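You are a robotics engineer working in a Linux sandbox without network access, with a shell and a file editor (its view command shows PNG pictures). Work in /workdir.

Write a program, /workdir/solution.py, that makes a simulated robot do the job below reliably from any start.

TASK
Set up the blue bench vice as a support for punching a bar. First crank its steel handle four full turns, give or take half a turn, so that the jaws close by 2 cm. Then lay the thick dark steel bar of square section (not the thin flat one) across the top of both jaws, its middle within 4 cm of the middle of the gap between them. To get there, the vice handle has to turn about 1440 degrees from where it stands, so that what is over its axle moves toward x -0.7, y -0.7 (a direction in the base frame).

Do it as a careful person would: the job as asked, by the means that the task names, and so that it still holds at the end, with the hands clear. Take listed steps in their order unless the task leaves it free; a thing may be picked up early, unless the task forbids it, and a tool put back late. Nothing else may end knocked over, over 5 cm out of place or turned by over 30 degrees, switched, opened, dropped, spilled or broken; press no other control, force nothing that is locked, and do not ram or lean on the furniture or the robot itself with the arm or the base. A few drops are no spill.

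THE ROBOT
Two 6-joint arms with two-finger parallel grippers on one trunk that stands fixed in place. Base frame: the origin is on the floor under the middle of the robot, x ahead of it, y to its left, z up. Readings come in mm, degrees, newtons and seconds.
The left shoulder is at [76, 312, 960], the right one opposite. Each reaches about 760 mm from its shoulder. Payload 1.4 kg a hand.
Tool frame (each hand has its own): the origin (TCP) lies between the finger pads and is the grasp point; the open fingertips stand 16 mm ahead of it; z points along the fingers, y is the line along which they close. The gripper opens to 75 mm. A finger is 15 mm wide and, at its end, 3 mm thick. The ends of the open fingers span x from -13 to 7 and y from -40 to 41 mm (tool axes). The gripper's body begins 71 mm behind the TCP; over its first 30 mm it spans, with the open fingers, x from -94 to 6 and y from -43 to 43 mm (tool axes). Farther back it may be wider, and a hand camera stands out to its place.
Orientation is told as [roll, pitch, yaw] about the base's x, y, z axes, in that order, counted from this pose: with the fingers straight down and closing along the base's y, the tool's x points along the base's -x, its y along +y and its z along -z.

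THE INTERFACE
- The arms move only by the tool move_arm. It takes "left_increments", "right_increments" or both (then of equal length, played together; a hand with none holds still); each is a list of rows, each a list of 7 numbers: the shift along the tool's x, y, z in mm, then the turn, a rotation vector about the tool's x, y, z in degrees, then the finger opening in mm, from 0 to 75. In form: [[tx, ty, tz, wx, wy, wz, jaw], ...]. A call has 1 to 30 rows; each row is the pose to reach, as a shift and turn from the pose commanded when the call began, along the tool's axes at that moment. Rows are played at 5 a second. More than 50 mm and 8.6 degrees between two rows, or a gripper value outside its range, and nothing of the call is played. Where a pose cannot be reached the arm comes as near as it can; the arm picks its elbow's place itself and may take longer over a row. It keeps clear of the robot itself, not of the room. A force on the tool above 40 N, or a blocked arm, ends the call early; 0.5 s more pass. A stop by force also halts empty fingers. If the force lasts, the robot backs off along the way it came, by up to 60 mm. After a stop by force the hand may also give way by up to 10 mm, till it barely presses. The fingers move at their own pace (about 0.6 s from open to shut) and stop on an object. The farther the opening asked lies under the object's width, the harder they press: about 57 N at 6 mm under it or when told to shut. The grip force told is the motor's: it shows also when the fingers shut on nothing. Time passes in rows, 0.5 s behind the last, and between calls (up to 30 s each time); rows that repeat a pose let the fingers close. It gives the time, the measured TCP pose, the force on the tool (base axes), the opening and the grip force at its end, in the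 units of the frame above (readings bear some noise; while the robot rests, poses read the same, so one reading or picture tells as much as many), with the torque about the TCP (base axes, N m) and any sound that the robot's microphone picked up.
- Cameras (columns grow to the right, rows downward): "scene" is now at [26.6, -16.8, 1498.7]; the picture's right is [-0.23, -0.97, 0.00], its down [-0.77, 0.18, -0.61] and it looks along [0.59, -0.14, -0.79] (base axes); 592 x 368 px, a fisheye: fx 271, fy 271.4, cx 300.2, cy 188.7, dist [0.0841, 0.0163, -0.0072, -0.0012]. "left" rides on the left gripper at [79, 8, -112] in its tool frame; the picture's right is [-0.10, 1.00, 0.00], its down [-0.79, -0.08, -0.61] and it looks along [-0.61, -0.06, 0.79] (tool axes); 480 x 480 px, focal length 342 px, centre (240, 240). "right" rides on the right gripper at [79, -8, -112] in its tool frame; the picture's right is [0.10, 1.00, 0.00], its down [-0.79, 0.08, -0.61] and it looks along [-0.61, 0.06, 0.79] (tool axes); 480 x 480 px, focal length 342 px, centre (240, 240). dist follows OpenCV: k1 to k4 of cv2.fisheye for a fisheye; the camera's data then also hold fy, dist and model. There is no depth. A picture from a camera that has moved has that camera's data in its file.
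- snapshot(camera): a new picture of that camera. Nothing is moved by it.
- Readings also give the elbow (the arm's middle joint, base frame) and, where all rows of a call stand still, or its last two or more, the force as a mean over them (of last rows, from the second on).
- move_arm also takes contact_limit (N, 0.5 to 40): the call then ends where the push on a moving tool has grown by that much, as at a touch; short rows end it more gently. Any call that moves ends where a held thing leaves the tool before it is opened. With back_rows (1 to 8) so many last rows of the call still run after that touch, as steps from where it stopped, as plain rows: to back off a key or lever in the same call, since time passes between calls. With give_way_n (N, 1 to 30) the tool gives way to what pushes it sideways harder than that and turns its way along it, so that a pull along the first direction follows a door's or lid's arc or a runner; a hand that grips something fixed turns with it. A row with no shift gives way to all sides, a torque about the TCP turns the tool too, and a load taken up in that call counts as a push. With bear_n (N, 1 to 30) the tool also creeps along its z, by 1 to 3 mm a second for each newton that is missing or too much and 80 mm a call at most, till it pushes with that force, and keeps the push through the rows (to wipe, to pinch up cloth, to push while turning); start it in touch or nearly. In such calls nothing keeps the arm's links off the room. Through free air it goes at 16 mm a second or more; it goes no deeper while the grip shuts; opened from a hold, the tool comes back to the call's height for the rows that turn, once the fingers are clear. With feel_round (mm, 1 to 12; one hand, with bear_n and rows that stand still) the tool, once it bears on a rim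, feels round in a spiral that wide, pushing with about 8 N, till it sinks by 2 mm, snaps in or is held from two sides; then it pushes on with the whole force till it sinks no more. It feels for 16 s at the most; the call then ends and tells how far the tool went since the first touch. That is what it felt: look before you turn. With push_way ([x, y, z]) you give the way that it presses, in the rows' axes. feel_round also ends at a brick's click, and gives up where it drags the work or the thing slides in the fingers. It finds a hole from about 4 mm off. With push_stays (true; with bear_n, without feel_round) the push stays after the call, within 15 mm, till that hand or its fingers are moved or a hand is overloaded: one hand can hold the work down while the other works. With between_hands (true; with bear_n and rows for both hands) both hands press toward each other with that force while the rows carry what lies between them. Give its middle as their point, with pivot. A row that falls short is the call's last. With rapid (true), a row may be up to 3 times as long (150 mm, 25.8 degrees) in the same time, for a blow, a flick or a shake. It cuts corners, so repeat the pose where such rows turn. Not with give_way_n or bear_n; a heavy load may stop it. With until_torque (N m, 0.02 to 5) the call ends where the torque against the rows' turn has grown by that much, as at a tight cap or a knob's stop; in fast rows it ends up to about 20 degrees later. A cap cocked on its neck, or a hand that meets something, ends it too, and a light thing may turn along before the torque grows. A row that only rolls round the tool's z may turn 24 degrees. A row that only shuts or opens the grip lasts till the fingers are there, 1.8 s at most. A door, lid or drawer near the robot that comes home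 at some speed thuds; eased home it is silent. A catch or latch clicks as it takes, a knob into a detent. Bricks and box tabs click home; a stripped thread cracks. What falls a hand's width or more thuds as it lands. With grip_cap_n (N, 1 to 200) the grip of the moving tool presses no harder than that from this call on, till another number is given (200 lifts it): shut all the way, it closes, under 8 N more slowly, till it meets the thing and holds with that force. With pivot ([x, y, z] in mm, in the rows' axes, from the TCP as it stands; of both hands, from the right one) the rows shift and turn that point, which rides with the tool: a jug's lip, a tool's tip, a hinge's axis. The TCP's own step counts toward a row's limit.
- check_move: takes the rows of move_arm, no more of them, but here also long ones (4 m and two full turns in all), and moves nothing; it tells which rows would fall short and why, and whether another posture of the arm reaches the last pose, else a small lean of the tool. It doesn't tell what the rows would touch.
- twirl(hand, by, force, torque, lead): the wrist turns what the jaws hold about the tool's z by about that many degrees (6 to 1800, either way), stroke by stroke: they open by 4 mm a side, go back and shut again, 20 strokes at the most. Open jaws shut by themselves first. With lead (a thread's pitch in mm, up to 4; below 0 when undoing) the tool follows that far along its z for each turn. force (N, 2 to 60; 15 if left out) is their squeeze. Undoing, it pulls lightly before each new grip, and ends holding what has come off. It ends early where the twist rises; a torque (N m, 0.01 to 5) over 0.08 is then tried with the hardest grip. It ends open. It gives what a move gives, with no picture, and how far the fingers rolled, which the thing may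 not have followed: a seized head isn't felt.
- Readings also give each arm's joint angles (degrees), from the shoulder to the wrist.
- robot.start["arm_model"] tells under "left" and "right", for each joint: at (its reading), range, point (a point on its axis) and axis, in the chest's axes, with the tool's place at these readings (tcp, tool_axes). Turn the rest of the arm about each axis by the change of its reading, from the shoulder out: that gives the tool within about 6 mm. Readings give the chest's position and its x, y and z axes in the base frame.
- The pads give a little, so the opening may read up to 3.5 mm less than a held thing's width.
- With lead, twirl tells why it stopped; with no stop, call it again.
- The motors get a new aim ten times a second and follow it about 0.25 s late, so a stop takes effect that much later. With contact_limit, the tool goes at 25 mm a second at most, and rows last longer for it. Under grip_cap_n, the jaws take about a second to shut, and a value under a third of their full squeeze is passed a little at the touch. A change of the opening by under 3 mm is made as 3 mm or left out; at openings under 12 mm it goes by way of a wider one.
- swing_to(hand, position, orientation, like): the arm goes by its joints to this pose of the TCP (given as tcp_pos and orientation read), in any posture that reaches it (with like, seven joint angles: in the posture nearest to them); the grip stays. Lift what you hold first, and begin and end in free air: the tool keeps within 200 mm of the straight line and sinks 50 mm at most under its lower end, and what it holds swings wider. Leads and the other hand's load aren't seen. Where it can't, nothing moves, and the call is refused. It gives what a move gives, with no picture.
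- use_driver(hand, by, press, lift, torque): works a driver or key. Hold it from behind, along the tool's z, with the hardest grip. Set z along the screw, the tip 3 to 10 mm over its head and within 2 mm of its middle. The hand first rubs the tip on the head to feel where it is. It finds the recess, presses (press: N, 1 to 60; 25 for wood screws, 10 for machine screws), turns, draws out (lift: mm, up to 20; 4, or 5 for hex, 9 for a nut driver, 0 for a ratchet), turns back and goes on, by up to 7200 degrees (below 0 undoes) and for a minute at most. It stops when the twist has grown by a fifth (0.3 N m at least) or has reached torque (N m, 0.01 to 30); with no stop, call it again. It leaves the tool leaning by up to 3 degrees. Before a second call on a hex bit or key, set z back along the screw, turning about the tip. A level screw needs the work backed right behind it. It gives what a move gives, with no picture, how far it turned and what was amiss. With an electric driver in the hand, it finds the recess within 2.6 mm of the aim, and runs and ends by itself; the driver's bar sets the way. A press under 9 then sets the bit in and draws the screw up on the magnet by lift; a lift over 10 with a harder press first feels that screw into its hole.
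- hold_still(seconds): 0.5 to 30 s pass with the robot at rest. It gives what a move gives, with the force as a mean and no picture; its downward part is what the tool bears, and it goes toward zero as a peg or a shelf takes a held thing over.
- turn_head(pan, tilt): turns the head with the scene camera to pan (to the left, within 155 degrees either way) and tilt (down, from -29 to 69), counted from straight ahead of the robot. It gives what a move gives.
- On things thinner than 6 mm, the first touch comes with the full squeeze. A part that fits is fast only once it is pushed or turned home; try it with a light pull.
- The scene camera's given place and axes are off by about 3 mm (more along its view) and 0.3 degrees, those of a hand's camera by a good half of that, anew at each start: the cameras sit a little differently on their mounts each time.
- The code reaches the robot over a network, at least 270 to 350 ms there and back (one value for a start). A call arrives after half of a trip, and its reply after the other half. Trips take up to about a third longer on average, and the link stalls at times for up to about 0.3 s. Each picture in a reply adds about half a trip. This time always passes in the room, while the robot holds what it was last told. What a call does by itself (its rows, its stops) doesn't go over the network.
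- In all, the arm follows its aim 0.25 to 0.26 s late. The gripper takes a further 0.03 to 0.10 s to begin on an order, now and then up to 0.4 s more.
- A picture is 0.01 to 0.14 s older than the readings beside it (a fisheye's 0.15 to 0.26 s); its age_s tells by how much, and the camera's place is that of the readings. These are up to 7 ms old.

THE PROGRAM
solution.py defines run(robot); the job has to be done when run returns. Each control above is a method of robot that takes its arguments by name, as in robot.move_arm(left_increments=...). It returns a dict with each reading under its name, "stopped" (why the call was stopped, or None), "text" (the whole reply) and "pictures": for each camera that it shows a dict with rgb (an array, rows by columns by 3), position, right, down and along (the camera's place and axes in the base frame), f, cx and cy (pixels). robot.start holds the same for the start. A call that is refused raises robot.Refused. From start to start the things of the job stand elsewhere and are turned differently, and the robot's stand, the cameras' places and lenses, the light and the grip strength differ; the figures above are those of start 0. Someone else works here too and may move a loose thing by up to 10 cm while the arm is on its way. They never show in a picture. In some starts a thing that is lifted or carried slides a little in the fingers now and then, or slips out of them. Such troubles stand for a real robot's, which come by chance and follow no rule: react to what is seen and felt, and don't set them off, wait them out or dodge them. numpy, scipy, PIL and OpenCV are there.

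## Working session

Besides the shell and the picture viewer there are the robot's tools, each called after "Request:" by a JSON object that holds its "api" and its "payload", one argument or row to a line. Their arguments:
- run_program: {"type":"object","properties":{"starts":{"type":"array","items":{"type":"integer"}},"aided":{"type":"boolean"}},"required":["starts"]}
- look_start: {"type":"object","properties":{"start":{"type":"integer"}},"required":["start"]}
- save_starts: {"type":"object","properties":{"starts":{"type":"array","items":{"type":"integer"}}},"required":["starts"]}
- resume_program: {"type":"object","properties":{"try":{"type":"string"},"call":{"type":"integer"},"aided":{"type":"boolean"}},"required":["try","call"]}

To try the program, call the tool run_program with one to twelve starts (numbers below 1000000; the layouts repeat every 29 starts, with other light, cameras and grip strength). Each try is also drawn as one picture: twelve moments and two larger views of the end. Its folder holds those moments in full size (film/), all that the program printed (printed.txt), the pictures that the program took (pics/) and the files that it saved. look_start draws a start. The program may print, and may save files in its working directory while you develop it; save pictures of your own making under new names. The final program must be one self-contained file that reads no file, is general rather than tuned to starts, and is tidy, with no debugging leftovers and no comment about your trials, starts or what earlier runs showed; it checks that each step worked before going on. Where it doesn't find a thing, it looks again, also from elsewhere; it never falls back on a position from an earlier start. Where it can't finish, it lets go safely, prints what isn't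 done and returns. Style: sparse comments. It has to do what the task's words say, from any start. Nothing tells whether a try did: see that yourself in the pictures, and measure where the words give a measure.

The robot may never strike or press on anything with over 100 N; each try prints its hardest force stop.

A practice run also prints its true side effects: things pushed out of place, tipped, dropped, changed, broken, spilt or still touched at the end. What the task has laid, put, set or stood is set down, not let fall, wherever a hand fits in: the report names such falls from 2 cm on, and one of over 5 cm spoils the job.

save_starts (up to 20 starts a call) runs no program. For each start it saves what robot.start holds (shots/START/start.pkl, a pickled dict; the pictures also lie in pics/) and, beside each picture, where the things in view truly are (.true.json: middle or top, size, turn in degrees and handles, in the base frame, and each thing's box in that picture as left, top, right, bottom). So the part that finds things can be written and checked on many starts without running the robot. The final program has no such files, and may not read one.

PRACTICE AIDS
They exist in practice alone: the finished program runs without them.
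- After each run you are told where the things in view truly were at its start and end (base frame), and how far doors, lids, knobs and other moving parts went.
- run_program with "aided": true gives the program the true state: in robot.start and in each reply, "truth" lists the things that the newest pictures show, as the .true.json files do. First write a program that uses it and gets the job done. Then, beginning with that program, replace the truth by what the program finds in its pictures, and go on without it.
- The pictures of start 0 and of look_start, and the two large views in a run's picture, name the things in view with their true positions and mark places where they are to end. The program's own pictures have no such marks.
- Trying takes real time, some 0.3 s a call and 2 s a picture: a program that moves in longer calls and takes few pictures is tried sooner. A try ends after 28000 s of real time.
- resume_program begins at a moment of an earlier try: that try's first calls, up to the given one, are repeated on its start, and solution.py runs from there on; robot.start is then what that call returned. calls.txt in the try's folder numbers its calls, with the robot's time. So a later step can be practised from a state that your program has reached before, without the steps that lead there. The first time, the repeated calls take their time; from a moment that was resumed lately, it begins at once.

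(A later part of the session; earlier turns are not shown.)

Request:
{"api": "run_program", "payload": {
  "starts": [30,32,34,36,39,41,43,45,48,50,52,54],
  "aided": true
}}

```text
start 30: the program ran to its end; ended at 198 s after 100 calls; force stops 0; side effects: none; picture: runs/010_start30/film.png
truly, at the start (base frame, mm): vice handle middle [549.0, 172.0, 810.0], turned to -0.0 degrees (shut 0.0, open 2448.0); square steel bar middle [552.0, -24.0, 771.0], turned 153.0 degrees; vice jaw middle [610.0, 111.0, 825.0], slid to -0.0 (shut 0.0, open 34.0); work gloves middle [375.0, 730.0, 973.0], turned 35.0 degrees; top tool cabinet drawer middle [218.0, 784.0, 872.0], slid to 0.0 (shut 0.0, open 375.0); second tool cabinet drawer middle [218.0, 784.0, 779.0], slid to 0.0 (shut 0.0, open 375.0); ear defenders middle [212.0, 919.0, 1001.0], turned -25.0 degrees; third tool cabinet drawer middle [218.0, 784.0, 685.0], slid to 0.0 (shut 0.0, open 375.0)
truly, at the end (base frame, mm): vice handle middle [564.0, 158.0, 810.0], turned to 1438.9 degrees (shut 0.0, open 2448.0); square steel bar middle [615.0, 107.0, 899.0], turned 135.0 degrees; vice jaw middle [624.0, 97.0, 825.0], slid to 20.0 (shut 0.0, open 34.0); work gloves middle [375.0, 730.0, 973.0], turned 35.0 degrees; top tool cabinet drawer middle [218.0, 784.0, 872.0], slid to 0.0 (shut 0.0, open 375.0); second tool cabinet drawer middle [218.0, 784.0, 779.0], slid to 0.0 (shut 0.0, open 375.0)
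truly, parts that move: vice handle turns from 0 (shut) to 2448 (open) degrees: -0 at the start, -0 to 1438.9 on the way, 1438.9 at the end; vice jaw slides from 0 (shut) to 34 (open) mm: -0 at the start, -0 to 20 on the way, 20 at the end; top tool cabinet drawer slides from 0 (shut) to 375 (open) mm: 0 at the start, 0 to 0 on the way, 0 at the end; second tool cabinet drawer slides from 0 (shut) to 375 (open) mm: 0 at the start, 0 to 0 on the way, 0 at the end; third tool cabinet drawer slides from 0 (shut) to 375 (open) mm: 0 at the start, 0 to 0 on the way, 0 at the end
Done: the jaws are closed by 4 turns and the bar lies across them.

start 32: the program ran to its end; ended at 211 s after 101 calls; force stops 0; side effects: none; picture: runs/010_start32/film.png
truly, at the start (base frame, mm): vice handle middle [550.0, 172.0, 810.0], turned to -0.0 degrees (shut 0.0, open 2448.0); square steel bar middle [575.0, -40.0, 771.0], turned -65.0 degrees; vice jaw middle [610.0, 111.0, 825.0], slid to -0.0 (shut 0.0, open 34.0); work gloves middle [375.0, 729.0, 973.0], turned 35.0 degrees; top tool cabinet drawer middle [219.0, 784.0, 872.0], slid to 0.0 (shut 0.0, open 375.0); second tool cabinet drawer middle [219.0, 784.0, 779.0], slid to 0.0 (shut 0.0, open 375.0); ear defenders middle [212.0, 919.0, 1001.0], turned -25.0 degrees; third tool cabinet drawer middle [219.0, 784.0, 685.0], slid to 0.0 (shut 0.0, open 375.0)
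truly, at the end (base frame, mm): vice handle middle [564.0, 158.0, 810.0], turned to 1445.2 degrees (shut 0.0, open 2448.0); square steel bar middle [622.0, 105.0, 899.0], turned -45.0 degrees; vice jaw middle [624.0, 97.0, 825.0], slid to 20.1 (shut 0.0, open 34.0); work gloves middle [375.0, 729.0, 973.0], turned 35.0 degrees; top tool cabinet drawer middle [219.0, 784.0, 872.0], slid to 0.0 (shut 0.0, open 375.0); second tool cabinet drawer middle [219.0, 784.0, 779.0], slid to 0.0 (shut 0.0, open 375.0)
truly, parts that move: vice handle turns from 0 (shut) to 2448 (open) degrees: -0 at the start, -0 to 1445.2 on the way, 1445.2 at the end; vice jaw slides from 0 (shut) to 34 (open) mm: -0 at the start, -0 to 20.1 on the way, 20.1 at the end; top tool cabinet drawer slides from 0 (shut) to 375 (open) mm: 0 at the start, 0 to 0 on the way, 0 at the end; second tool cabinet drawer slides from 0 (shut) to 375 (open) mm: 0 at the start, 0 to 0 on the way, 0 at the end; third tool cabinet drawer slides from 0 (shut) to 375 (open) mm: 0 at the start, 0 to 0 on the way, 0 at the end
Done: the jaws are closed by 4 turns and the bar lies across them.

start 34: the program ran to its end; ended at 199 s after 101 calls; force stops 0; side effects: none; picture: runs/010_start34/film.png
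truly, at the start (base frame, mm): vice handle middle [550.0, 172.0, 810.0], turned to -0.0 degrees (shut 0.0, open 2448.0); square steel bar middle [543.0, -105.0, 771.0], turned -53.0 degrees; vice jaw middle [610.0, 111.0, 825.0], slid to -0.0 (shut 0.0, open 34.0); work gloves middle [375.0, 729.0, 973.0], turned 35.0 degrees; top tool cabinet drawer middle [219.0, 784.0, 872.0], slid to 0.0 (shut 0.0, open 375.0); second tool cabinet drawer middle [219.0, 784.0, 779.0], slid to 0.0 (shut 0.0, open 375.0); ear defenders middle [212.0, 919.0, 1001.0], turned -25.0 degrees; third tool cabinet drawer middle [219.0, 784.0, 685.0], slid to 0.0 (shut 0.0, open 375.0)
truly, at the end (base frame, mm): vice handle middle [564.0, 158.0, 810.0], turned to 1440.1 degrees (shut 0.0, open 2448.0); square steel bar middle [613.0, 107.0, 899.0], turned -45.0 degrees; vice jaw middle [624.0, 97.0, 825.0], slid to 20.0 (shut 0.0, open 34.0); work gloves middle [375.0, 729.0, 973.0], turned 35.0 degrees; top tool cabinet drawer middle [219.0, 784.0, 872.0], slid to 0.0 (shut 0.0, open 375.0); second tool cabinet drawer middle [219.0, 784.0, 779.0], slid to 0.0 (shut 0.0, open 375.0)
truly, parts that move: vice handle turns from 0 (shut) to 2448 (open) degrees: -0 at the start, -0 to 1440.1 on the way, 1440.1 at the end; vice jaw slides from 0 (shut) to 34 (open) mm: -0 at the start, -0 to 20 on the way, 20 at the end; top tool cabinet drawer slides from 0 (shut) to 375 (open) mm: 0 at the start, 0 to 0 on the way, 0 at the end; second tool cabinet drawer slides from 0 (shut) to 375 (open) mm: 0 at the start, 0 to 0 on the way, 0 at the end; third tool cabinet drawer slides from 0 (shut) to 375 (open) mm: 0 at the start, 0 to 0 on the way, 0 at the end
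Done: the jaws are closed by 4 turns and the bar lies across them.

start 36: the program ran to its end; ended at 212 s after 104 calls; force stops 0; side effects: none; picture: runs/010_start36/film.png
truly, at the start (base frame, mm): vice handle middle [585.0, 137.0, 810.0], turned to -0.0 degrees (shut 0.0, open 2448.0); square steel bar middle [511.0, -179.0, 771.0], turned -30.0 degrees; vice jaw middle [646.0, 76.0, 825.0], slid to -0.0 (shut 0.0, open 34.0)
truly, at the end (base frame, mm): vice handle middle [599.0, 122.0, 810.0], turned to 1452.2 degrees (shut 0.0, open 2448.0); square steel bar middle [646.0, 88.0, 899.0], turned -45.0 degrees; vice jaw middle [660.0, 62.0, 825.0], slid to 20.2 (shut 0.0, open 34.0); work gloves middle [410.0, 694.0, 973.0], turned 35.0 degrees; top tool cabinet drawer middle [254.0, 749.0, 872.0], slid to 0.0 (shut 0.0, open 375.0); second tool cabinet drawer middle [254.0, 749.0, 779.0], slid to 0.0 (shut 0.0, open 375.0)
truly, parts that move: vice handle turns from 0 (shut) to 2448 (open) degrees: -0 at the start, -0 to 1452.2 on the way, 1452.2 at the end; vice jaw slides from 0 (shut) to 34 (open) mm: -0 at the start, -0 to 20.2 on the way, 20.2 at the end; top tool cabinet drawer slides from 0 (shut) to 375 (open) mm: 0 at the start, 0 to 0 on the way, 0 at the end; second tool cabinet drawer slides from 0 (shut) to 375 (open) mm: 0 at the start, 0 to 0 on the way, 0 at the end
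NOTE call 87 left hand out of reach, approached as far as the arm can: row 11 (row 11: the arm is stretched; short by 9.0 mm and 0.0 degrees)
Done: the jaws are closed by 4 turns and the bar lies across them.

start 39: the program ran to its end; ended at 190 s after 99 calls; force stops 0; side effects: none; picture: runs/010_start39/film.png
truly, at the start (base frame, mm): vice handle middle [510.0, -267.0, 810.0], turned to -0.0 degrees (shut 0.0, open 2448.0); square steel bar middle [297.0, -384.0, 771.0], turned 157.0 degrees; vice jaw middle [510.0, -353.0, 825.0], slid to -0.0 (shut 0.0, open 34.0); top tool cabinet drawer middle [709.0, 400.0, 872.0], slid to 0.0 (shut 0.0, open 375.0)
truly, at the end (base frame, mm): vice handle middle [510.0, -287.0, 810.0], turned to 1457.4 degrees (shut 0.0, open 2448.0); square steel bar middle [505.0, -357.0, 899.0], turned 91.0 degrees; vice jaw middle [510.0, -373.0, 825.0], slid to 20.2 (shut 0.0, open 34.0)
truly, parts that move: vice handle turns from 0 (shut) to 2448 (open) degrees: -0 at the start, -0 to 1457.4 on the way, 1457.4 at the end; vice jaw slides from 0 (shut) to 34 (open) mm: -0 at the start, -0 to 20.2 on the way, 20.2 at the end; top tool cabinet drawer slides from 0 (shut) to 375 (open) mm: 0 at the start, 0 to 0 on the way, 0 at the end
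NOTE call 81 right hand out of reach, approached as far as the arm can: row 1 (row 1: the arm would meet the robot's body; short by 3.0 mm and 0.0 degrees)
NOTE call 82 right hand out of reach, approached as far as the arm can: row 1 (row 1: the arm would meet the robot's body; short by 3.0 mm and 0.0 degrees)
Done: the jaws are closed by 4 turns and the bar lies across them.

start 41: the program ran to its end; ended at 202 s after 103 calls; force stops 0; side effects: none; picture: runs/010_start41/film.png
truly, at the start (base frame, mm): vice handle middle [479.0, 172.0, 810.0], turned to -0.0 degrees (shut 0.0, open 2448.0); square steel bar middle [442.0, -112.0, 771.0], turned 88.0 degrees; vice jaw middle [539.0, 111.0, 825.0], slid to -0.0 (shut 0.0, open 34.0); work gloves middle [304.0, 730.0, 973.0], turned 35.0 degrees; top tool cabinet drawer middle [148.0, 784.0, 872.0], slid to 0.0 (shut 0.0, open 375.0); second tool cabinet drawer middle [148.0, 784.0, 779.0], slid to 0.0 (shut 0.0, open 375.0); third tool cabinet drawer middle [148.0, 784.0, 685.0], slid to 0.0 (shut 0.0, open 375.0)
truly, at the end (base frame, mm): vice handle middle [493.0, 158.0, 810.0], turned to 1437.7 degrees (shut 0.0, open 2448.0); square steel bar middle [544.0, 108.0, 899.0], turned 135.0 degrees; vice jaw middle [554.0, 97.0, 825.0], slid to 20.0 (shut 0.0, open 34.0); work gloves middle [304.0, 730.0, 973.0], turned 35.0 degrees; top tool cabinet drawer middle [148.0, 784.0, 872.0], slid to 0.0 (shut 0.0, open 375.0); ear defenders middle [141.0, 919.0, 1001.0], turned -25.0 degrees; second tool cabinet drawer middle [148.0, 784.0, 779.0], slid to 0.0 (shut 0.0, open 375.0)
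truly, parts that move: vice handle turns from 0 (shut) to 2448 (open) degrees: -0 at the start, -0 to 1437.7 on the way, 1437.7 at the end; vice jaw slides from 0 (shut) to 34 (open) mm: -0 at the start, -0 to 20 on the way, 20 at the end; top tool cabinet drawer slides from 0 (shut) to 375 (open) mm: 0 at the start, 0 to 0 on the way, 0 at the end; second tool cabinet drawer slides from 0 (shut) to 375 (open) mm: 0 at the start, 0 to 0 on the way, 0 at the end; third tool cabinet drawer slides from 0 (shut) to 375 (open) mm: 0 at the start, 0 to 0 on the way, 0 at the end
Done: the jaws are closed by 4 turns and the bar lies across them.

start 43: the program ran to its end; ended at 216 s after 106 calls; force stops 0; side effects: none; picture: runs/010_start43/film.png
truly, at the start (base frame, mm): vice handle middle [510.0, -217.0, 810.0], turned to -0.0 degrees (shut 0.0, open 2448.0); square steel bar middle [232.0, -390.0, 771.0], turned -74.0 degrees; vice jaw middle [510.0, -303.0, 825.0], slid to -0.0 (shut 0.0, open 34.0)
truly, at the end (base frame, mm): vice handle middle [510.0, -237.0, 810.0], turned to 1458.8 degrees (shut 0.0, open 2448.0); square steel bar middle [511.0, -309.0, 899.0], turned -90.0 degrees; vice jaw middle [510.0, -323.0, 825.0], slid to 20.3 (shut 0.0, open 34.0); drilled steel plate middle [295.0, -740.0, 766.0], turned -95.0 degrees
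truly, parts that move: vice handle turns from 0 (shut) to 2448 (open) degrees: -0 at the start, -0 to 1458.8 on the way, 1458.8 at the end; vice jaw slides from 0 (shut) to 34 (open) mm: -0 at the start, -0 to 20.3 on the way, 20.3 at the end
Done: the jaws are closed by 4 turns and the bar lies across them.

start 45: the program ran to its end; ended at 208 s after 105 calls; force stops 0; side effects: none; picture: runs/010_start45/film.png
truly, at the start (base frame, mm): vice handle middle [585.0, 136.0, 810.0], turned to -0.0 degrees (shut 0.0, open 2448.0); square steel bar middle [588.0, -160.0, 771.0], turned -15.0 degrees; vice jaw middle [646.0, 76.0, 825.0], slid to -0.0 (shut 0.0, open 34.0); work gloves middle [410.0, 694.0, 973.0], turned 35.0 degrees; top tool cabinet drawer middle [254.0, 749.0, 872.0], slid to 0.0 (shut 0.0, open 375.0); second tool cabinet drawer middle [254.0, 749.0, 779.0], slid to 0.0 (shut 0.0, open 375.0); ear defenders middle [247.0, 884.0, 1001.0], turned -25.0 degrees; third tool cabinet drawer middle [254.0, 749.0, 685.0], slid to 0.0 (shut 0.0, open 375.0)
truly, at the end (base frame, mm): vice handle middle [599.0, 122.0, 810.0], turned to 1446.1 degrees (shut 0.0, open 2448.0); square steel bar middle [654.0, 72.0, 899.0], turned -44.0 degrees; vice jaw middle [660.0, 61.0, 825.0], slid to 20.1 (shut 0.0, open 34.0); work gloves middle [410.0, 694.0, 973.0], turned 35.0 degrees; top tool cabinet drawer middle [254.0, 749.0, 872.0], slid to 0.0 (shut 0.0, open 375.0); second tool cabinet drawer middle [254.0, 749.0, 779.0], slid to 0.0 (shut 0.0, open 375.0)
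truly, parts that move: vice handle turns from 0 (shut) to 2448 (open) degrees: -0 at the start, -0 to 1446.1 on the way, 1446.1 at the end; vice jaw slides from 0 (shut) to 34 (open) mm: -0 at the start, -0 to 20.1 on the way, 20.1 at the end; top tool cabinet drawer slides from 0 (shut) to 375 (open) mm: 0 at the start, 0 to 0 on the way, 0 at the end; second tool cabinet drawer slides from 0 (shut) to 375 (open) mm: 0 at the start, 0 to 0 on the way, 0 at the end; third tool cabinet drawer slides from 0 (shut) to 375 (open) mm: 0 at the start, 0 to 0 on the way, 0 at the end
Done: the jaws are closed by 4 turns and the bar lies across them.

start 48: the program ran to its end; ended at 501 s after 246 calls; force stops 2, the hardest at 40 N; side effects: none; picture: runs/010_start48/film.png
truly, at the start (base frame, mm): vice handle middle [585.0, 207.0, 810.0], turned to -0.0 degrees (shut 0.0, open 2448.0); square steel bar middle [663.0, -7.0, 771.0], turned 128.0 degrees; vice jaw middle [646.0, 147.0, 825.0], slid to -0.0 (shut 0.0, open 34.0)
truly, at the end (base frame, mm): vice handle middle [599.0, 193.0, 810.0], turned to 1433.9 degrees (shut 0.0, open 2448.0); square steel bar middle [654.0, 146.0, 899.0], turned 135.0 degrees; vice jaw middle [660.0, 133.0, 825.0], slid to 19.9 (shut 0.0, open 34.0); work gloves middle [410.0, 765.0, 973.0], turned 35.0 degrees; top tool cabinet drawer middle [254.0, 820.0, 872.0], slid to 0.0 (shut 0.0, open 375.0); second tool cabinet drawer middle [254.0, 820.0, 779.0], slid to 0.0 (shut 0.0, open 375.0)
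truly, parts that move: vice handle turns from 0 (shut) to 2448 (open) degrees: -0 at the start, -0 to 1433.9 on the way, 1433.9 at the end; vice jaw slides from 0 (shut) to 34 (open) mm: -0 at the start, -0 to 19.9 on the way, 19.9 at the end; top tool cabinet drawer slides from 0 (shut) to 375 (open) mm: 0 at the start, 0 to 0 on the way, 0 at the end; second tool cabinet drawer slides from 0 (shut) to 375 (open) mm: 0 at the start, 0 to 0 on the way, 0 at the end; degreaser spray trigger turns from 0 (shut) to 20 (open) degrees: -0 at the start, -0 to -0 on the way, -0 at the end
NOTE call 87 left hand out of reach, approached as far as the arm can: row 1 (row 1: the arm is stretched; short by 15.0 mm and 2.0 degrees)
NOTE call 89 left hand out of reach, approached as far as the arm can: row 1 (row 1: the arm is stretched; short by 16.0 mm and 1.0 degrees)
NOTE call 91 left hand out of reach, approached as far as the arm can: row 1 (row 1: the arm is stretched; short by 17.0 mm and 2.0 degrees)
Trying again: nothing bears the bar where it should lie
NOTE call 100 left hand out of reach, approached as far as the arm can: row 3 (row 3: the arm is stretched; short by 18.0 mm and 0.0 degrees)
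NOTE call 108 left hand out of reach, approached as far as the arm can: row 7 (row 7: the arm is stretched; short by 4.0 mm and 0.0 degrees)
NOTE call 110 stopped in row 8 (left hand): the force on the tool passed its limit at 40 N (the readings are from after the stop); the commanded pose is now the measured one
NOTE call 111 left hand out of reach, approached as far as the arm can: row 1 (row 1: the arm is stretched; short by 7.0 mm and 2.0 degrees)
NOTE call 114 stopped in row 5 (left hand): the force on the tool passed its limit at 40 N (the readings are from after the stop); the commanded pose is now the measured one
Trying again: the fingers didn't get down beside the bar
Trying again: the fingers didn't get down beside the bar
Trying again: the fingers didn't get down beside the bar
NOTE call 188 left hand out of reach, approached as far as the arm can: row 13 (row 13: the arm is stretched; short by 8.0 mm and 0.0 degrees)
NOTE call 194 stopped in row 2 (left hand): the arm was blocked (hand on something outside); the commanded pose is now the measured one
NOTE call 197 stopped in row 11 (left hand): the arm was blocked (hand on something outside); the commanded pose is now the measured one
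Trying again: nothing bears the bar where it should lie
Done: the jaws are closed by 4 turns and the bar lies across them.

start 50: the program ran to its end; ended at 201 s after 105 calls; force stops 0; side effects: none; picture: runs/010_start50/film.png
truly, at the start (base frame, mm): vice handle middle [550.0, 172.0, 810.0], turned to -0.0 degrees (shut 0.0, open 2448.0); square steel bar middle [512.0, -211.0, 771.0], turned 103.0 degrees; vice jaw middle [610.0, 111.0, 825.0], slid to -0.0 (shut 0.0, open 34.0); work gloves middle [375.0, 729.0, 973.0], turned 35.0 degrees; top tool cabinet drawer middle [219.0, 784.0, 872.0], slid to 0.0 (shut 0.0, open 375.0); second tool cabinet drawer middle [219.0, 784.0, 779.0], slid to 0.0 (shut 0.0, open 375.0)
truly, at the end (base frame, mm): vice handle middle [564.0, 158.0, 810.0], turned to 1443.7 degrees (shut 0.0, open 2448.0); square steel bar middle [621.0, 106.0, 899.0], turned 135.0 degrees; vice jaw middle [624.0, 97.0, 825.0], slid to 20.1 (shut 0.0, open 34.0); work gloves middle [375.0, 729.0, 973.0], turned 35.0 degrees; top tool cabinet drawer middle [219.0, 784.0, 872.0], slid to 0.0 (shut 0.0, open 375.0); second tool cabinet drawer middle [219.0, 784.0, 779.0], slid to 0.0 (shut 0.0, open 375.0)
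truly, parts that move: vice handle turns from 0 (shut) to 2448 (open) degrees: -0 at the start, -0 to 1443.7 on the way, 1443.7 at the end; vice jaw slides from 0 (shut) to 34 (open) mm: -0 at the start, -0 to 20.1 on the way, 20.1 at the end; top tool cabinet drawer slides from 0 (shut) to 375 (open) mm: 0 at the start, 0 to 0 on the way, 0 at the end; second tool cabinet drawer slides from 0 (shut) to 375 (open) mm: 0 at the start, 0 to 0 on the way, 0 at the end
Done: the jaws are closed by 4 turns and the bar lies across them.

start 52: the program ran to its end; ended at 298 s after 148 calls; force stops 1, the hardest at 40 N; side effects: none; picture: runs/010_start52/film.png
truly, at the start (base frame, mm): vice handle middle [620.0, 101.0, 810.0], turned to -0.0 degrees (shut 0.0, open 2448.0); square steel bar middle [557.0, -230.0, 771.0], turned 168.0 degrees; vice jaw middle [681.0, 41.0, 825.0], slid to -0.0 (shut 0.0, open 34.0)
truly, at the end (base frame, mm): vice handle middle [634.0, 87.0, 810.0], turned to 1444.3 degrees (shut 0.0, open 2448.0); square steel bar middle [686.0, 34.0, 899.0], turned 134.0 degrees; vice jaw middle [695.0, 26.0, 825.0], slid to 20.1 (shut 0.0, open 34.0); top tool cabinet drawer middle [289.0, 714.0, 872.0], slid to 0.0 (shut 0.0, open 375.0); work gloves middle [446.0, 659.0, 973.0], turned 35.0 degrees; ear defenders middle [283.0, 849.0, 1001.0], turned -25.0 degrees; second tool cabinet drawer middle [289.0, 714.0, 779.0], slid to 0.0 (shut 0.0, open 375.0)
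truly, parts that move: vice handle turns from 0 (shut) to 2448 (open) degrees: -0 at the start, -0 to 1444.3 on the way, 1444.3 at the end; vice jaw slides from 0 (shut) to 34 (open) mm: -0 at the start, -0 to 20.1 on the way, 20.1 at the end; top tool cabinet drawer slides from 0 (shut) to 375 (open) mm: 0 at the start, 0 to 0 on the way, 0 at the end; second tool cabinet drawer slides from 0 (shut) to 375 (open) mm: 0 at the start, 0 to 0 on the way, 0 at the end
NOTE call 88 left hand out of reach, approached as far as the arm can: row 17 (row 17: the arm is stretched; short by 9.0 mm and 0.0 degrees)
NOTE call 90 left hand out of reach, approached as far as the arm can: row 1 (row 1: the arm is stretched; short by 8.0 mm and 2.0 degrees)
NOTE call 92 left hand out of reach, approached as far as the arm can: row 1 (row 1: the arm is stretched; short by 10.0 mm and 1.0 degrees)
NOTE call 95 left hand out of reach, approached as far as the arm can: row 5 (row 5: the arm is stretched; short by 9.0 mm and 0.0 degrees)
NOTE call 103 left hand out of reach, approached as far as the arm can: row 3 (row 3: the arm is stretched; short by 5.0 mm and 1.0 degrees)
Trying again: nothing bears the bar where it should lie
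NOTE call 105 left hand out of reach, approached as far as the arm can: row 2 (row 2: the arm is stretched; short by 7.0 mm and 0.0 degrees)
NOTE call 113 left hand out of reach, approached as far as the arm can: row 5 (row 5: the arm is stretched; short by 9.0 mm and 0.0 degrees)
NOTE call 116 stopped in row 4 (left hand): the force on the tool passed its limit at 40 N (the readings are from after the stop); the commanded pose is now the measured one
Done: the jaws are closed by 4 turns and the bar lies across them.

start 54: the program ran to its end; ended at 266 s after 133 calls; force stops 0; side effects: none; picture: runs/010_start54/film.png
truly, at the start (base frame, mm): vice handle middle [550.0, 172.0, 810.0], turned to -0.0 degrees (shut 0.0, open 2448.0); square steel bar middle [486.0, -139.0, 771.0], turned -131.0 degrees; vice jaw middle [610.0, 111.0, 825.0], slid to -0.0 (shut 0.0, open 34.0)
truly, at the end (base frame, mm): vice handle middle [564.0, 158.0, 810.0], turned to 1444.0 degrees (shut 0.0, open 2448.0); square steel bar middle [618.0, 106.0, 899.0], turned 134.0 degrees; vice jaw middle [624.0, 97.0, 825.0], slid to 20.1 (shut 0.0, open 34.0); work gloves middle [375.0, 729.0, 973.0], turned 35.0 degrees; top tool cabinet drawer middle [219.0, 784.0, 872.0], slid to 0.0 (shut 0.0, open 375.0); second tool cabinet drawer middle [219.0, 784.0, 779.0], slid to 0.0 (shut 0.0, open 375.0)
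truly, parts that move: vice handle turns from 0 (shut) to 2448 (open) degrees: -0 at the start, -0 to 1444 on the way, 1444 at the end; vice jaw slides from 0 (shut) to 34 (open) mm: -0 at the start, -0 to 20.1 on the way, 20.1 at the end; top tool cabinet drawer slides from 0 (shut) to 375 (open) mm: 0 at the start, 0 to 0 on the way, 0 at the end; second tool cabinet drawer slides from 0 (shut) to 375 (open) mm: 0 at the start, 0 to 0 on the way, 0 at the end
Done: the jaws are closed by 4 turns and the bar lies across them.
```

```bash
cd /workdir; cat runs/010_start52/trace.txt | sed 's/\[14[0-9.]*, [0-9.]*, /[/' | cut -c1-200 | tail -n +9
```

```text
[70] vice #5 [   0.5   -0.2   -0.7   -1.7    0.1    2.4   20.5 1444.4] e0.78 c0.36 s0.93 sc0.96 [[557.0, -230.0, 771.0], 168.0, 0]
[73] head bar #6 [621.4  11.8  -2.8] e0.46 c0.00 s1.00 sc0.46 [[557.0, -230.0, 771.0], 168.0, 0]
[73] head bar #7 [ 552.8 -228.9  -12.1] e0.76 c1.38 s1.00 sc1.05 [[557.0, -230.0, 771.0], 168.0, 0]
[73] plan left hold [-19.6  -0.    2.8] lean 60 q [ 50.6  81.3   0.   37.8   2.3 105.9   9.5] 12.001977847256693 to [74.5  0.  89. ] 0
[75] bar #8 [  -0.8    1.5   -0.6   -4.9    1.7    0.5  554.9 -229.6  -11.7] e0.93 c2.91 s1.00 sc1.23 [[557.0, -230.0, 771.0], 168.0, 0]
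[78] settle True miss [ 0.7  1.2 -0.3] [0.3 0.  0.2] sag [ 3.   0.8 -3.9] [ 0.3 -0.1  0.2] err [-4.9  1.7  0.5] [-0.8  1.5 -0.6]
[79] bar #9 [   0.2   -0.7   -0.1    0.3   -0.4   -3.7  554.3 -228.9  -11.4] e0.86 c1.74 s1.00 sc1.15 [[557.0, -230.0, 771.0], 168.0, 0]
[83] settle True miss [ 0.2 -0.8  4.4] [-0.4 -0.3 -0. ] sag [2.8 0.6 5.5] [-0.5 -0.1  0.6] err [-4.5  1.2 -3.2] [-0.5  0.8 -0.7]
[86] settle True miss [-1.1  0.3 -2.4] [ 0.4  0.1 -0.1] sag [ 0.9  4.1 -8.3] [0.6 0.5 0.1] err [-4.5  1.2 -3.2] [-0.5  0.8 -0.7]
[87] grip 0.0 21.8 [ 538.6 -220.5  777.1]
[88] NOTE left hand out of reach, approached as far as the arm can: row 17 (row 17: the arm is stretched; short by 9.0 mm and 0.0 degrees)
[89] hold #10 [ 0.3  2.5 -0.7  0.3  1.  -4.6] e0.88 c0.00 s0.55 sc0.87 [[561.0, -234.0, 818.0], 148.0, 2]
[90] NOTE left hand out of reach, approached as far as the arm can: row 1 (row 1: the arm is stretched; short by 8.0 mm and 2.0 degrees)
[91] hold #11 [ 0.1  3.1 -0.9  2.3  0.7 -4.5] e0.80 c0.00 s0.54 sc0.79 [[558.0, -222.0, 810.0], 149.0, 4]
[91] vice REJECTED #12 [  -3.4    0.9   12.1    8.1   27.5   -1.    20.5 1444.5] e0.60 c0.29 s0.08 sc0.69 [[558.0, -222.0, 810.0], 149.0, 4]
[92] NOTE left hand out of reach, approached as far as the arm can: row 1 (row 1: the arm is stretched; short by 10.0 mm and 1.0 degrees)
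[94] hold #13 [-0.1 -1.3 -0.1  3.9  0.  -1.1] e0.88 c0.00 s0.45 sc0.88 [[624.0, -104.0, 773.0], 149.0, 2]
[94] vice REJECTED #14 [  -3.3    2.8    3.1   -7.    17.5    2.4   20.5 1444.5] e0.52 c0.59 s0.13 sc0.75 [[624.0, -104.0, 773.0], 149.0, 2]
[95] NOTE left hand out of reach, approached as far as the arm can: row 5 (row 5: the arm is stretched; short by 9.0 mm and 0.0 degrees)
[97] hold #15 [-0.6  5.5  0.8 -1.  -0.7 -1.8] e0.59 c0.00 s0.33 sc0.58 [[646.0, -154.0, 771.0], 149.0, 0]
[101] settle False miss [ 27.2 171.4 144. ] [ 0.1  0.1 -1.7] sag [35. 35. 35.] [ 5.1  3.8 -8. ] err [-4.5  1.2 -3.2] [-0.5  0.8 -0.7]
[103] NOTE left hand out of reach, approached as far as the arm can: row 3 (row 3: the arm is stretched; short by 5.0 mm and 1.0 degrees)
[103] down 0 [ -24.9 -172.  -129.8]
[105] NOTE left hand out of reach, approached as far as the arm can: row 2 (row 2: the arm is stretched; short by 7.0 mm and 0.0 degrees)
[106] hold #16 [ 0.1 -1.1 -0.2  3.9  0.3 -0.6] e0.82 c0.00 s0.44 sc0.82 [[660.0, -121.0, 776.0], 140.0, 5]
[110] settle False miss [-71.9 -38.3  16.8] [-0.4  0.8  4. ] sag [-35. -35.  35.] [1.3 8.  8. ] err [-4.5  1.2 -3.2] [-0.5  0.8 -0.7]
[112] down 0 [84.4 30.1 -0.9]
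[113] NOTE left hand out of reach, approached as far as the arm can: row 5 (row 5: the arm is stretched; short by 9.0 mm and 0.0 degrees)
[114] grip 56.0 55.8 [ 602.8 -165.1  771.8]
[116] NOTE stopped in row 4 (left hand): the force on the tool passed its limit at 40 N (the readings are from after the stop); the commanded pose is now the measured one
[120] head bar #17 [621.1  11.8  -2.9] e0.45 c0.00 s1.00 sc0.45 [[632.0, -176.0, 771.0], 144.0, 0]
[120] head bar #18 [ 627.4 -175.1  -36. ] e0.81 c1.56 s1.00 sc1.11 [[632.0, -176.0, 771.0], 144.0, 0]
[120] plan left hold [-31.6  -0.    2.8] lean 60 q [41.  80.9  0.  38.8  0.4 94.3  2.5] 13.035436525624519 to [74.5  0.  89. ] 0
[122] bar #19 [  -0.7    0.6   -0.1   -3.4    1.2   -1.5  628.9 -175.7  -36.2] e0.90 c1.14 s1.00 sc1.19 [[632.0, -176.0, 771.0], 144.0, 0]
[125] settle True miss [ 0.7 -0.2 -1.5] [-0.5  0.1 -0.2] sag [ 1.8  0.9 -5.6] [-0.5 -0.5 -0.2] err [-3.4  1.2 -1.5] [-0.7  0.6 -0.1]
[126] bar #20 [  -0.     0.2   -0.2   -0.8    0.    -0.   630.4 -175.7  -35.4] e0.92 c2.58 s1.00 sc1.22 [[632.0, -176.0, 771.0], 144.0, 0]
[127] settle True miss [ 1.6 -1.   2.2] [-0.7 -0.2  0.2] sag [ 1.8  0.9 -5.6] [-0.5 -0.5 -0.2] err [-4.3  1.3 -1.5] [-0.7  0.8 -0.3]
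[128] settle True miss [ 2.2 -0.4 -0.4] [-0.6 -0.1  0.1] sag [ 1.8  0.9 -5.6] [-0.5 -0.5 -0.2] err [-4.3  1.3 -1.5] [-0.7  0.8 -0.3]
[129] grip 0.0 21.8 [ 602.2 -157.2  774.6]
[131] hold #21 [-0.1 -0.  -0.4  0.9  0.8  0.1] e0.95 c0.00 s0.28 sc0.95 [[626.0, -169.0, 781.0], 144.0, 5]
[133] hold #22 [ 0.3  2.6  0.   3.1 -3.5 -1.5] e0.66 c0.00 s0.46 sc0.65 [[609.0, -30.0, 903.0], 165.0, 14]
[133] vice #23 [  -0.5    0.2    0.6   -0.4   -3.3   -2.7   20.4 1490.3] e0.74 c0.46 s0.66 sc0.96 [[609.0, -30.0, 903.0], 165.0, 14]
[135] hold #24 [ 0.1  4.1  0.6 -6.7  0.7 -1.6] e0.70 c0.00 s0.37 sc0.70 [[682.0, 40.0, 925.0], 136.0, 7]
[139] settle True miss [-1.3  0.8  4.4] [ 0.2 -0.2 -0.2] sag [3.4 1.8 8.1] [-2.6 -2.9 -0.7] err [-4.6 -2.1 -4.2] [-1.3  1.   0.2]
[141] down 0 [-2.8  1.8 -5.9]
[142] down 12 [-2.6  1.5 -6.5]
[144] grip 56.0 55.8 [661.3  54.1 896.8]
[148] head bar #25 [681.8  34.  -45.9] e0.61 c0.00 s1.00 sc0.61 [[686.0, 34.0, 899.0], 134.0, 0]
[148] head bar #26 [ 525.6 -478.1  -45.1] e0.66 c0.76 s1.00 sc0.93 [[686.0, 34.0, 899.0], 134.0, 0]
```

```bash
cd /workdir; cat runs/010_start48/trace.txt | sed 's/\[14[0-9.]*, [0-9.]*, /[/' | cut -c1-190 | tail -n +9 | head -75
```

```text
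[69] vice #5 [  -0.2   -0.1    0.2    0.5   -0.7    0.5   20.2 1434.1] e0.74 c0.38 s0.91 sc0.94 [[663.0, -7.0, 771.0], 128.0, 0]
[72] head bar #6 [612.2 106.3 -46.9] e0.37 c0.00 s1.00 sc0.37 [[663.0, -7.0, 771.0], 128.0, 0]
[72] head bar #7 [667.4  -0.2 128.4] e0.69 c1.60 s1.00 sc0.99 [[663.0, -7.0, 771.0], 128.0, 0]
[72] plan left hold [-19.1  -0.    5.3] lean 45 q [ 28.6  72.8   0.   44.8  16.5  96.3 -10.7] 19.068520372828864 to [74.4 -0.  89. ] 0
[74] bar #8 [ -0.8   0.1   1.2  -0.1   4.3   8.4 667.4  -2.1 128. ] e0.88 c1.49 s1.00 sc1.18 [[663.0, -7.0, 771.0], 128.0, 0]
[77] settle True miss [-1.1  0.  -2.1] [ 0.1  0.2 -0.1] sag [ 0.8  2.6 -5.3] [ 0.2  0.2 -0.2] err [-0.1  4.3  8.4] [-0.8  0.1  1.2]
[78] bar #9 [  0.9  -1.3  -0.   -1.1  -0.1  -1.3 669.3  -2.  127.8] e0.81 c1.39 s1.00 sc1.10 [[663.0, -7.0, 771.0], 128.0, 0]
[79] settle True miss [-0.1 -0.6  1.6] [-0.2  0.2  0.3] sag [ 0.8  2.6 -5.3] [ 0.2  0.2 -0.2] err [-1.2  4.3  7.2] [ 0.1 -1.2  1.1]
[83] settle True miss [-3.   1.5 -6.3] [ 0.2  0.8 -0.1] sag [ -4.1   4.6 -21.8] [0.6 1.5 0.1] err [-1.2  4.3  7.2] [ 0.1 -1.2  1.1]
[84] grip 0.0 21.6 [660.6   3.6 792.6]
[86] hold #10 [-1.1 -6.  -2.6 -7.  -3.6 -4.1] e0.60 c0.00 s0.76 sc0.57 [[670.0, -7.0, 816.0], 147.0, 9]
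[87] NOTE left hand out of reach, approached as far as the arm can: row 1 (row 1: the arm is stretched; short by 15.0 mm and 2.0 degrees)
[88] hold #11 [-1.4 -7.2 -1.7 -5.9 -2.4 -3.2] e0.64 c0.00 s0.68 sc0.62 [[672.0, -8.0, 819.0], 147.0, 9]
[88] vice REJECTED #12 [   5.9   -7.1    5.5    1.3   25.2    7.8   20.2 1434.3] e0.29 c0.44 s0.13 sc0.45 [[672.0, -8.0, 819.0], 147.0, 9]
[89] NOTE left hand out of reach, approached as far as the arm can: row 1 (row 1: the arm is stretched; short by 16.0 mm and 1.0 degrees)
[90] hold #13 [-0.6  6.2  0.6  2.7 -0.2  1.6] e0.62 c0.00 s0.55 sc0.61 [[672.0, -8.0, 814.0], 147.0, 10]
[90] vice REJECTED #14 [   8.8   -7.6    4.8    5.2   25.7    9.5   20.2 1434.3] e0.28 c0.61 s0.13 sc0.47 [[672.0, -8.0, 814.0], 147.0, 10]
[91] NOTE left hand out of reach, approached as far as the arm can: row 1 (row 1: the arm is stretched; short by 17.0 mm and 2.0 degrees)
[92] hold #15 [-0.5  5.1  1.   8.1  0.1  1. ] e0.62 c0.00 s0.56 sc0.61 [[673.0, -8.0, 814.0], 147.0, 10]
[96] settle False miss [  0.7 133.7  57.4] [-0.8  2.1 -4. ] sag [-7.8 35.  35. ] [-8.  8. -8.] err [-1.2  4.3  7.2] [ 0.1 -1.2  1.1]
[98] down 0 [  -9.7 -123.1  -94.9]
[100] NOTE left hand out of reach, approached as far as the arm can: row 3 (row 3: the arm is stretched; short by 18.0 mm and 0.0 degrees)
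[101] hold #16 [-0.8 -5.8 -0.2 -7.8 -0.9 -3.8] e0.65 c0.00 s0.71 sc0.63 [[656.0, -17.0, 840.0], 140.0, 1]
[105] settle False miss [-64.3   1.7   1.7] [-1.2  1.3 -5.1] sag [-35.   35.    3.4] [-8.  8. -8.] err [-1.2  4.3  7.2] [ 0.1 -1.2  1.1]
[107] down 0 [68.4  0.1 16.5]
[108] NOTE left hand out of reach, approached as far as the arm can: row 7 (row 7: the arm is stretched; short by 4.0 mm and 0.0 degrees)
[109] grip 56.0 56.4 [672.5   5.9 823. ]
[110] NOTE stopped in row 8 (left hand): the force on the tool passed its limit at 40 N (the readings are from after the stop); the commanded pose is now the measured one
[111] NOTE left hand out of reach, approached as far as the arm can: row 1 (row 1: the arm is stretched; short by 7.0 mm and 2.0 degrees)
[113] head bar #17 [652.7 174.8 -43.4] e0.37 c0.00 s1.00 sc0.37 [[669.0, -4.0, 771.0], 144.0, 0]
[113] head bar #18 [674.8   3.3 144.4] e0.61 c1.80 s1.00 sc0.91 [[669.0, -4.0, 771.0], 144.0, 0]
[114] NOTE stopped in row 5 (left hand): the force on the tool passed its limit at 40 N (the readings are from after the stop); the commanded pose is now the measured one
[118] head bar #19 [608.5 105.8  -2.5] e0.39 c0.00 s1.00 sc0.39 [[670.0, -6.0, 771.0], 144.0, 0]
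[118] head bar #20 [674.8   0.  -35.7] e0.75 c1.40 s1.00 sc1.05 [[670.0, -6.0, 771.0], 144.0, 0]
[118] plan left hold [-19.3  -0.    4.6] lean 50 q [26.1 71.5  0.  50.9  7.6 90.3  0.3] 25.1616279741973 to [74.4 -0.  89. ] 0
[120] bar #21 [ -0.4  -0.2   1.4   0.2   5.    7.9 674.7  -2.2 -36.1] e0.83 c1.46 s1.00 sc1.12 [[670.0, -6.0, 771.0], 144.0, 0]
[124] settle True miss [-1.1  0.5 -0.6] [0.1 0.5 0.1] sag [ -4.9   3.4 -11.3] [ 0.7  0.7 -0.4] err [0.2 5.  7.9] [-0.4 -0.2  1.4]
[125] bar #22 [  0.8  -0.2  -0.1  -0.5  -0.5  -1.5 675.6  -1.3 -35.9] e0.78 c1.04 s1.00 sc1.07 [[670.0, -6.0, 771.0], 144.0, 0]
[126] settle True miss [0.4 0.3 2.1] [-0.4  0.2  0.5] sag [ -4.9   3.4 -11.3] [ 0.7  0.7 -0.4] err [-0.3  4.5  6.4] [ 0.4 -0.4  1.3]
[130] settle False miss [ -5.6   2.9 -14.7] [0.5 1.7 0.1] sag [-17.6  10.4 -35. ] [1.2 4.2 0.1] err [-0.3  4.5  6.4] [ 0.4 -0.4  1.3]
[132] grip 56.0 56.4 [663.9   4.2 790.9]
[136] head bar #23 [582.4 112.1  -0.9] e0.37 c0.00 s1.00 sc0.37 [[670.0, -6.0, 771.0], 144.0, 0]
[136] head bar #24 [673.8   1.9 -35.3] e0.74 c1.50 s1.00 sc1.04 [[670.0, -6.0, 771.0], 144.0, 0]
[136] plan left hold [-19.3  -0.    4.6] lean 50 q [26.1 70.9  0.  52.1  7.  90.6  0.5] 26.34243083383938 to [74.4 -0.  89. ] 0
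[138] bar #25 [ -0.5  -0.3   1.7  -0.5   5.6   8.2 674.   -0.6 -35.8] e0.83 c1.48 s1.00 sc1.13 [[670.0, -6.0, 771.0], 144.0, 0]
[141] settle True miss [-2.4  0.1 -1.7] [ 0.5  0.4 -0.2] sag [ -4.5   0.7 -12.1] [ 0.5  0.5 -0.3] err [-0.5  5.6  8.2] [-0.5 -0.3  1.7]
[142] bar #26 [  0.8  -0.2  -0.1  -0.4  -0.1  -2.  674.6  -0.4 -35.6] e0.77 c1.00 s1.00 sc1.06 [[670.0, -6.0, 771.0], 144.0, 0]
[143] settle True miss [-1.2  0.4  1.1] [-0.1  0.3  0.1] sag [ -4.5   0.7 -12.1] [ 0.5  0.5 -0.3] err [-0.8  5.5  6.2] [ 0.3 -0.5  1.6]
[147] settle False miss [ -6.1   3.2 -14.9] [0.6 2.  0.1] sag [-19.1   9.1 -35. ] [ 1.4  4.5 -0.2] err [-0.8  5.5  6.2] [ 0.3 -0.5  1.6]
[149] grip 56.0 56.4 [663.5   4.7 790.7]
[153] head bar #27 [581.9 111.7  -1. ] e0.39 c0.00 s1.00 sc0.39 [[670.0, -6.0, 771.0], 144.0, 0]
[153] head bar #28 [673.8   1.7 -35.2] e0.74 c1.51 s1.00 sc1.04 [[670.0, -6.0, 771.0], 144.0, 0]
[153] plan left hold [-19.3  -0.    4.6] lean 50 q [26.1 70.9  0.  52.   7.1 90.7  0.6] 26.281324424179694 to [74.4 -0.  89. ] 0
[155] bar #29 [ -0.5  -0.2   1.6  -1.5   4.6   7.8 674.5  -0.3 -35.9] e0.86 c1.43 s1.00 sc1.15 [[670.0, -6.0, 771.0], 144.0, 0]
[158] settle True miss [-1.1  0.8 -1.4] [0.  0.2 0.2] sag [-3.9  2.4 -7.9] [ 0.4  0.3 -0.1] err [-1.5  4.6  7.8] [-0.5 -0.2  1.6]
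[159] bar #30 [  0.7  -0.2  -0.    0.4   0.2  -1.6 673.8  -0.8 -35.7] e0.77 c1.09 s1.00 sc1.06 [[670.0, -6.0, 771.0], 144.0, 0]
[163] settle True miss [ 1.8 -0.8  5.3] [-0.1 -0.6  0. ] sag [-3.7  2.3  3.1] [-0.1  0.2  0.4] err [-1.1  4.9  6.2] [ 0.2 -0.4  1.6]
[167] settle False miss [ -6.2   2.5 -14.3] [ 0.7  1.7 -0.3] sag [-12.7   6.6 -34.1] [1.2 2.7 0.2] err [-1.1  4.9  6.2] [ 0.2 -0.4  1.6]
[169] grip 56.0 56.4 [663.6   4.6 790.6]
[173] head bar #31 [581.3 112.   -0.8] e0.38 c0.00 s1.00 sc0.38 [[670.0, -6.0, 771.0], 144.0, 0]
[173] head bar #32 [673.7   1.8 -35.3] e0.74 c1.50 s1.00 sc1.04 [[670.0, -6.0, 771.0], 144.0, 0]
[173] plan left hold [-19.1  -0.    5.3] lean 45 q [ 29.2  77.    0.   36.3  21.6 101.2  -5.8] 10.538603020776023 to [74.4 -0.  89. ] 0
[175] bar #33 [ -0.4  -0.5   1.5  -0.8   4.6   8.  674.1  -0.2 -35.7] e0.83 c1.25 s1.00 sc1.13 [[670.0, -6.0, 771.0], 144.0, 0]
[180] settle True miss [ 0.7 -0.1 -0.3] [-0.1 -0.2  0.2] sag [-3.1  2.3 -5.6] [ 0.5  0.7 -0.1] err [-0.8  4.6  8. ] [-0.4 -0.5  1.5]
[181] bar #34 [  0.5  -0.    0.   -0.5  -0.1  -1.9 675.1  -0.1 -35.9] e0.80 c0.78 s1.00 sc1.07 [[670.0, -6.0, 771.0], 144.0, 0]
[182] settle True miss [1.9 0.7 0.8] [-0.4 -0.2  0.1] sag [-3.1  2.3 -5.6] [ 0.5  0.7 -0.1] err [-1.4  4.5  6.1] [ 0.  -0.6  1.5]
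[186] settle True miss [-1.3  2.3 -5.5] [0.2 0.6 0.2] sag [ -6.3   7.9 -19.9] [0.9 1.6 0. ] err [-1.4  4.5  6.1] [ 0.  -0.6  1.5]
[187] grip 0.0 21.6 [662.1   2.  791.5]
[188] NOTE left hand out of reach, approached as far as the arm can: row 13 (row 13: the arm is stretched; short by 8.0 mm and 0.0 degrees)
[189] hold #35 [-1.   6.5  0.4  6.2 -0.3  0.8] e0.63 c0.00 s0.55 sc0.62 [[667.0, -6.0, 795.0], 152.0, 10]
[191] hold #36 [-0.3  3.9  0.7 -3.1 -0.3  2.7] e0.62 c0.00 s0.59 sc0.62 [[597.0, 101.0, 884.0], 142.0, 8]
[191] vice #37 [  -0.3   -0.1    0.1    0.2   -3.2   -3.    20.2 1434.3] e0.71 c0.41 s0.42 sc0.91 [[597.0, 101.0, 884.0], 142.0, 8]
[193] hold #38 [-0.7  1.   0.2  6.3 -0.7  2. ] e0.64 c0.00 s0.58 sc0.63 [[582.0, 106.0, 868.0], 129.0, 16]
[194] NOTE stopped in row 2 (left hand): the arm was blocked (hand on something outside); the commanded pose is now the measured one
[194] settle False miss [77.8 33.1 53.4] [  1.8 -20.3   3.9] sag [-3.1  2.3 -5.6] [0.9 1.6 0. ] err [-1.2  1.3  3. ] [-0.2 -0.7  1.6]
```

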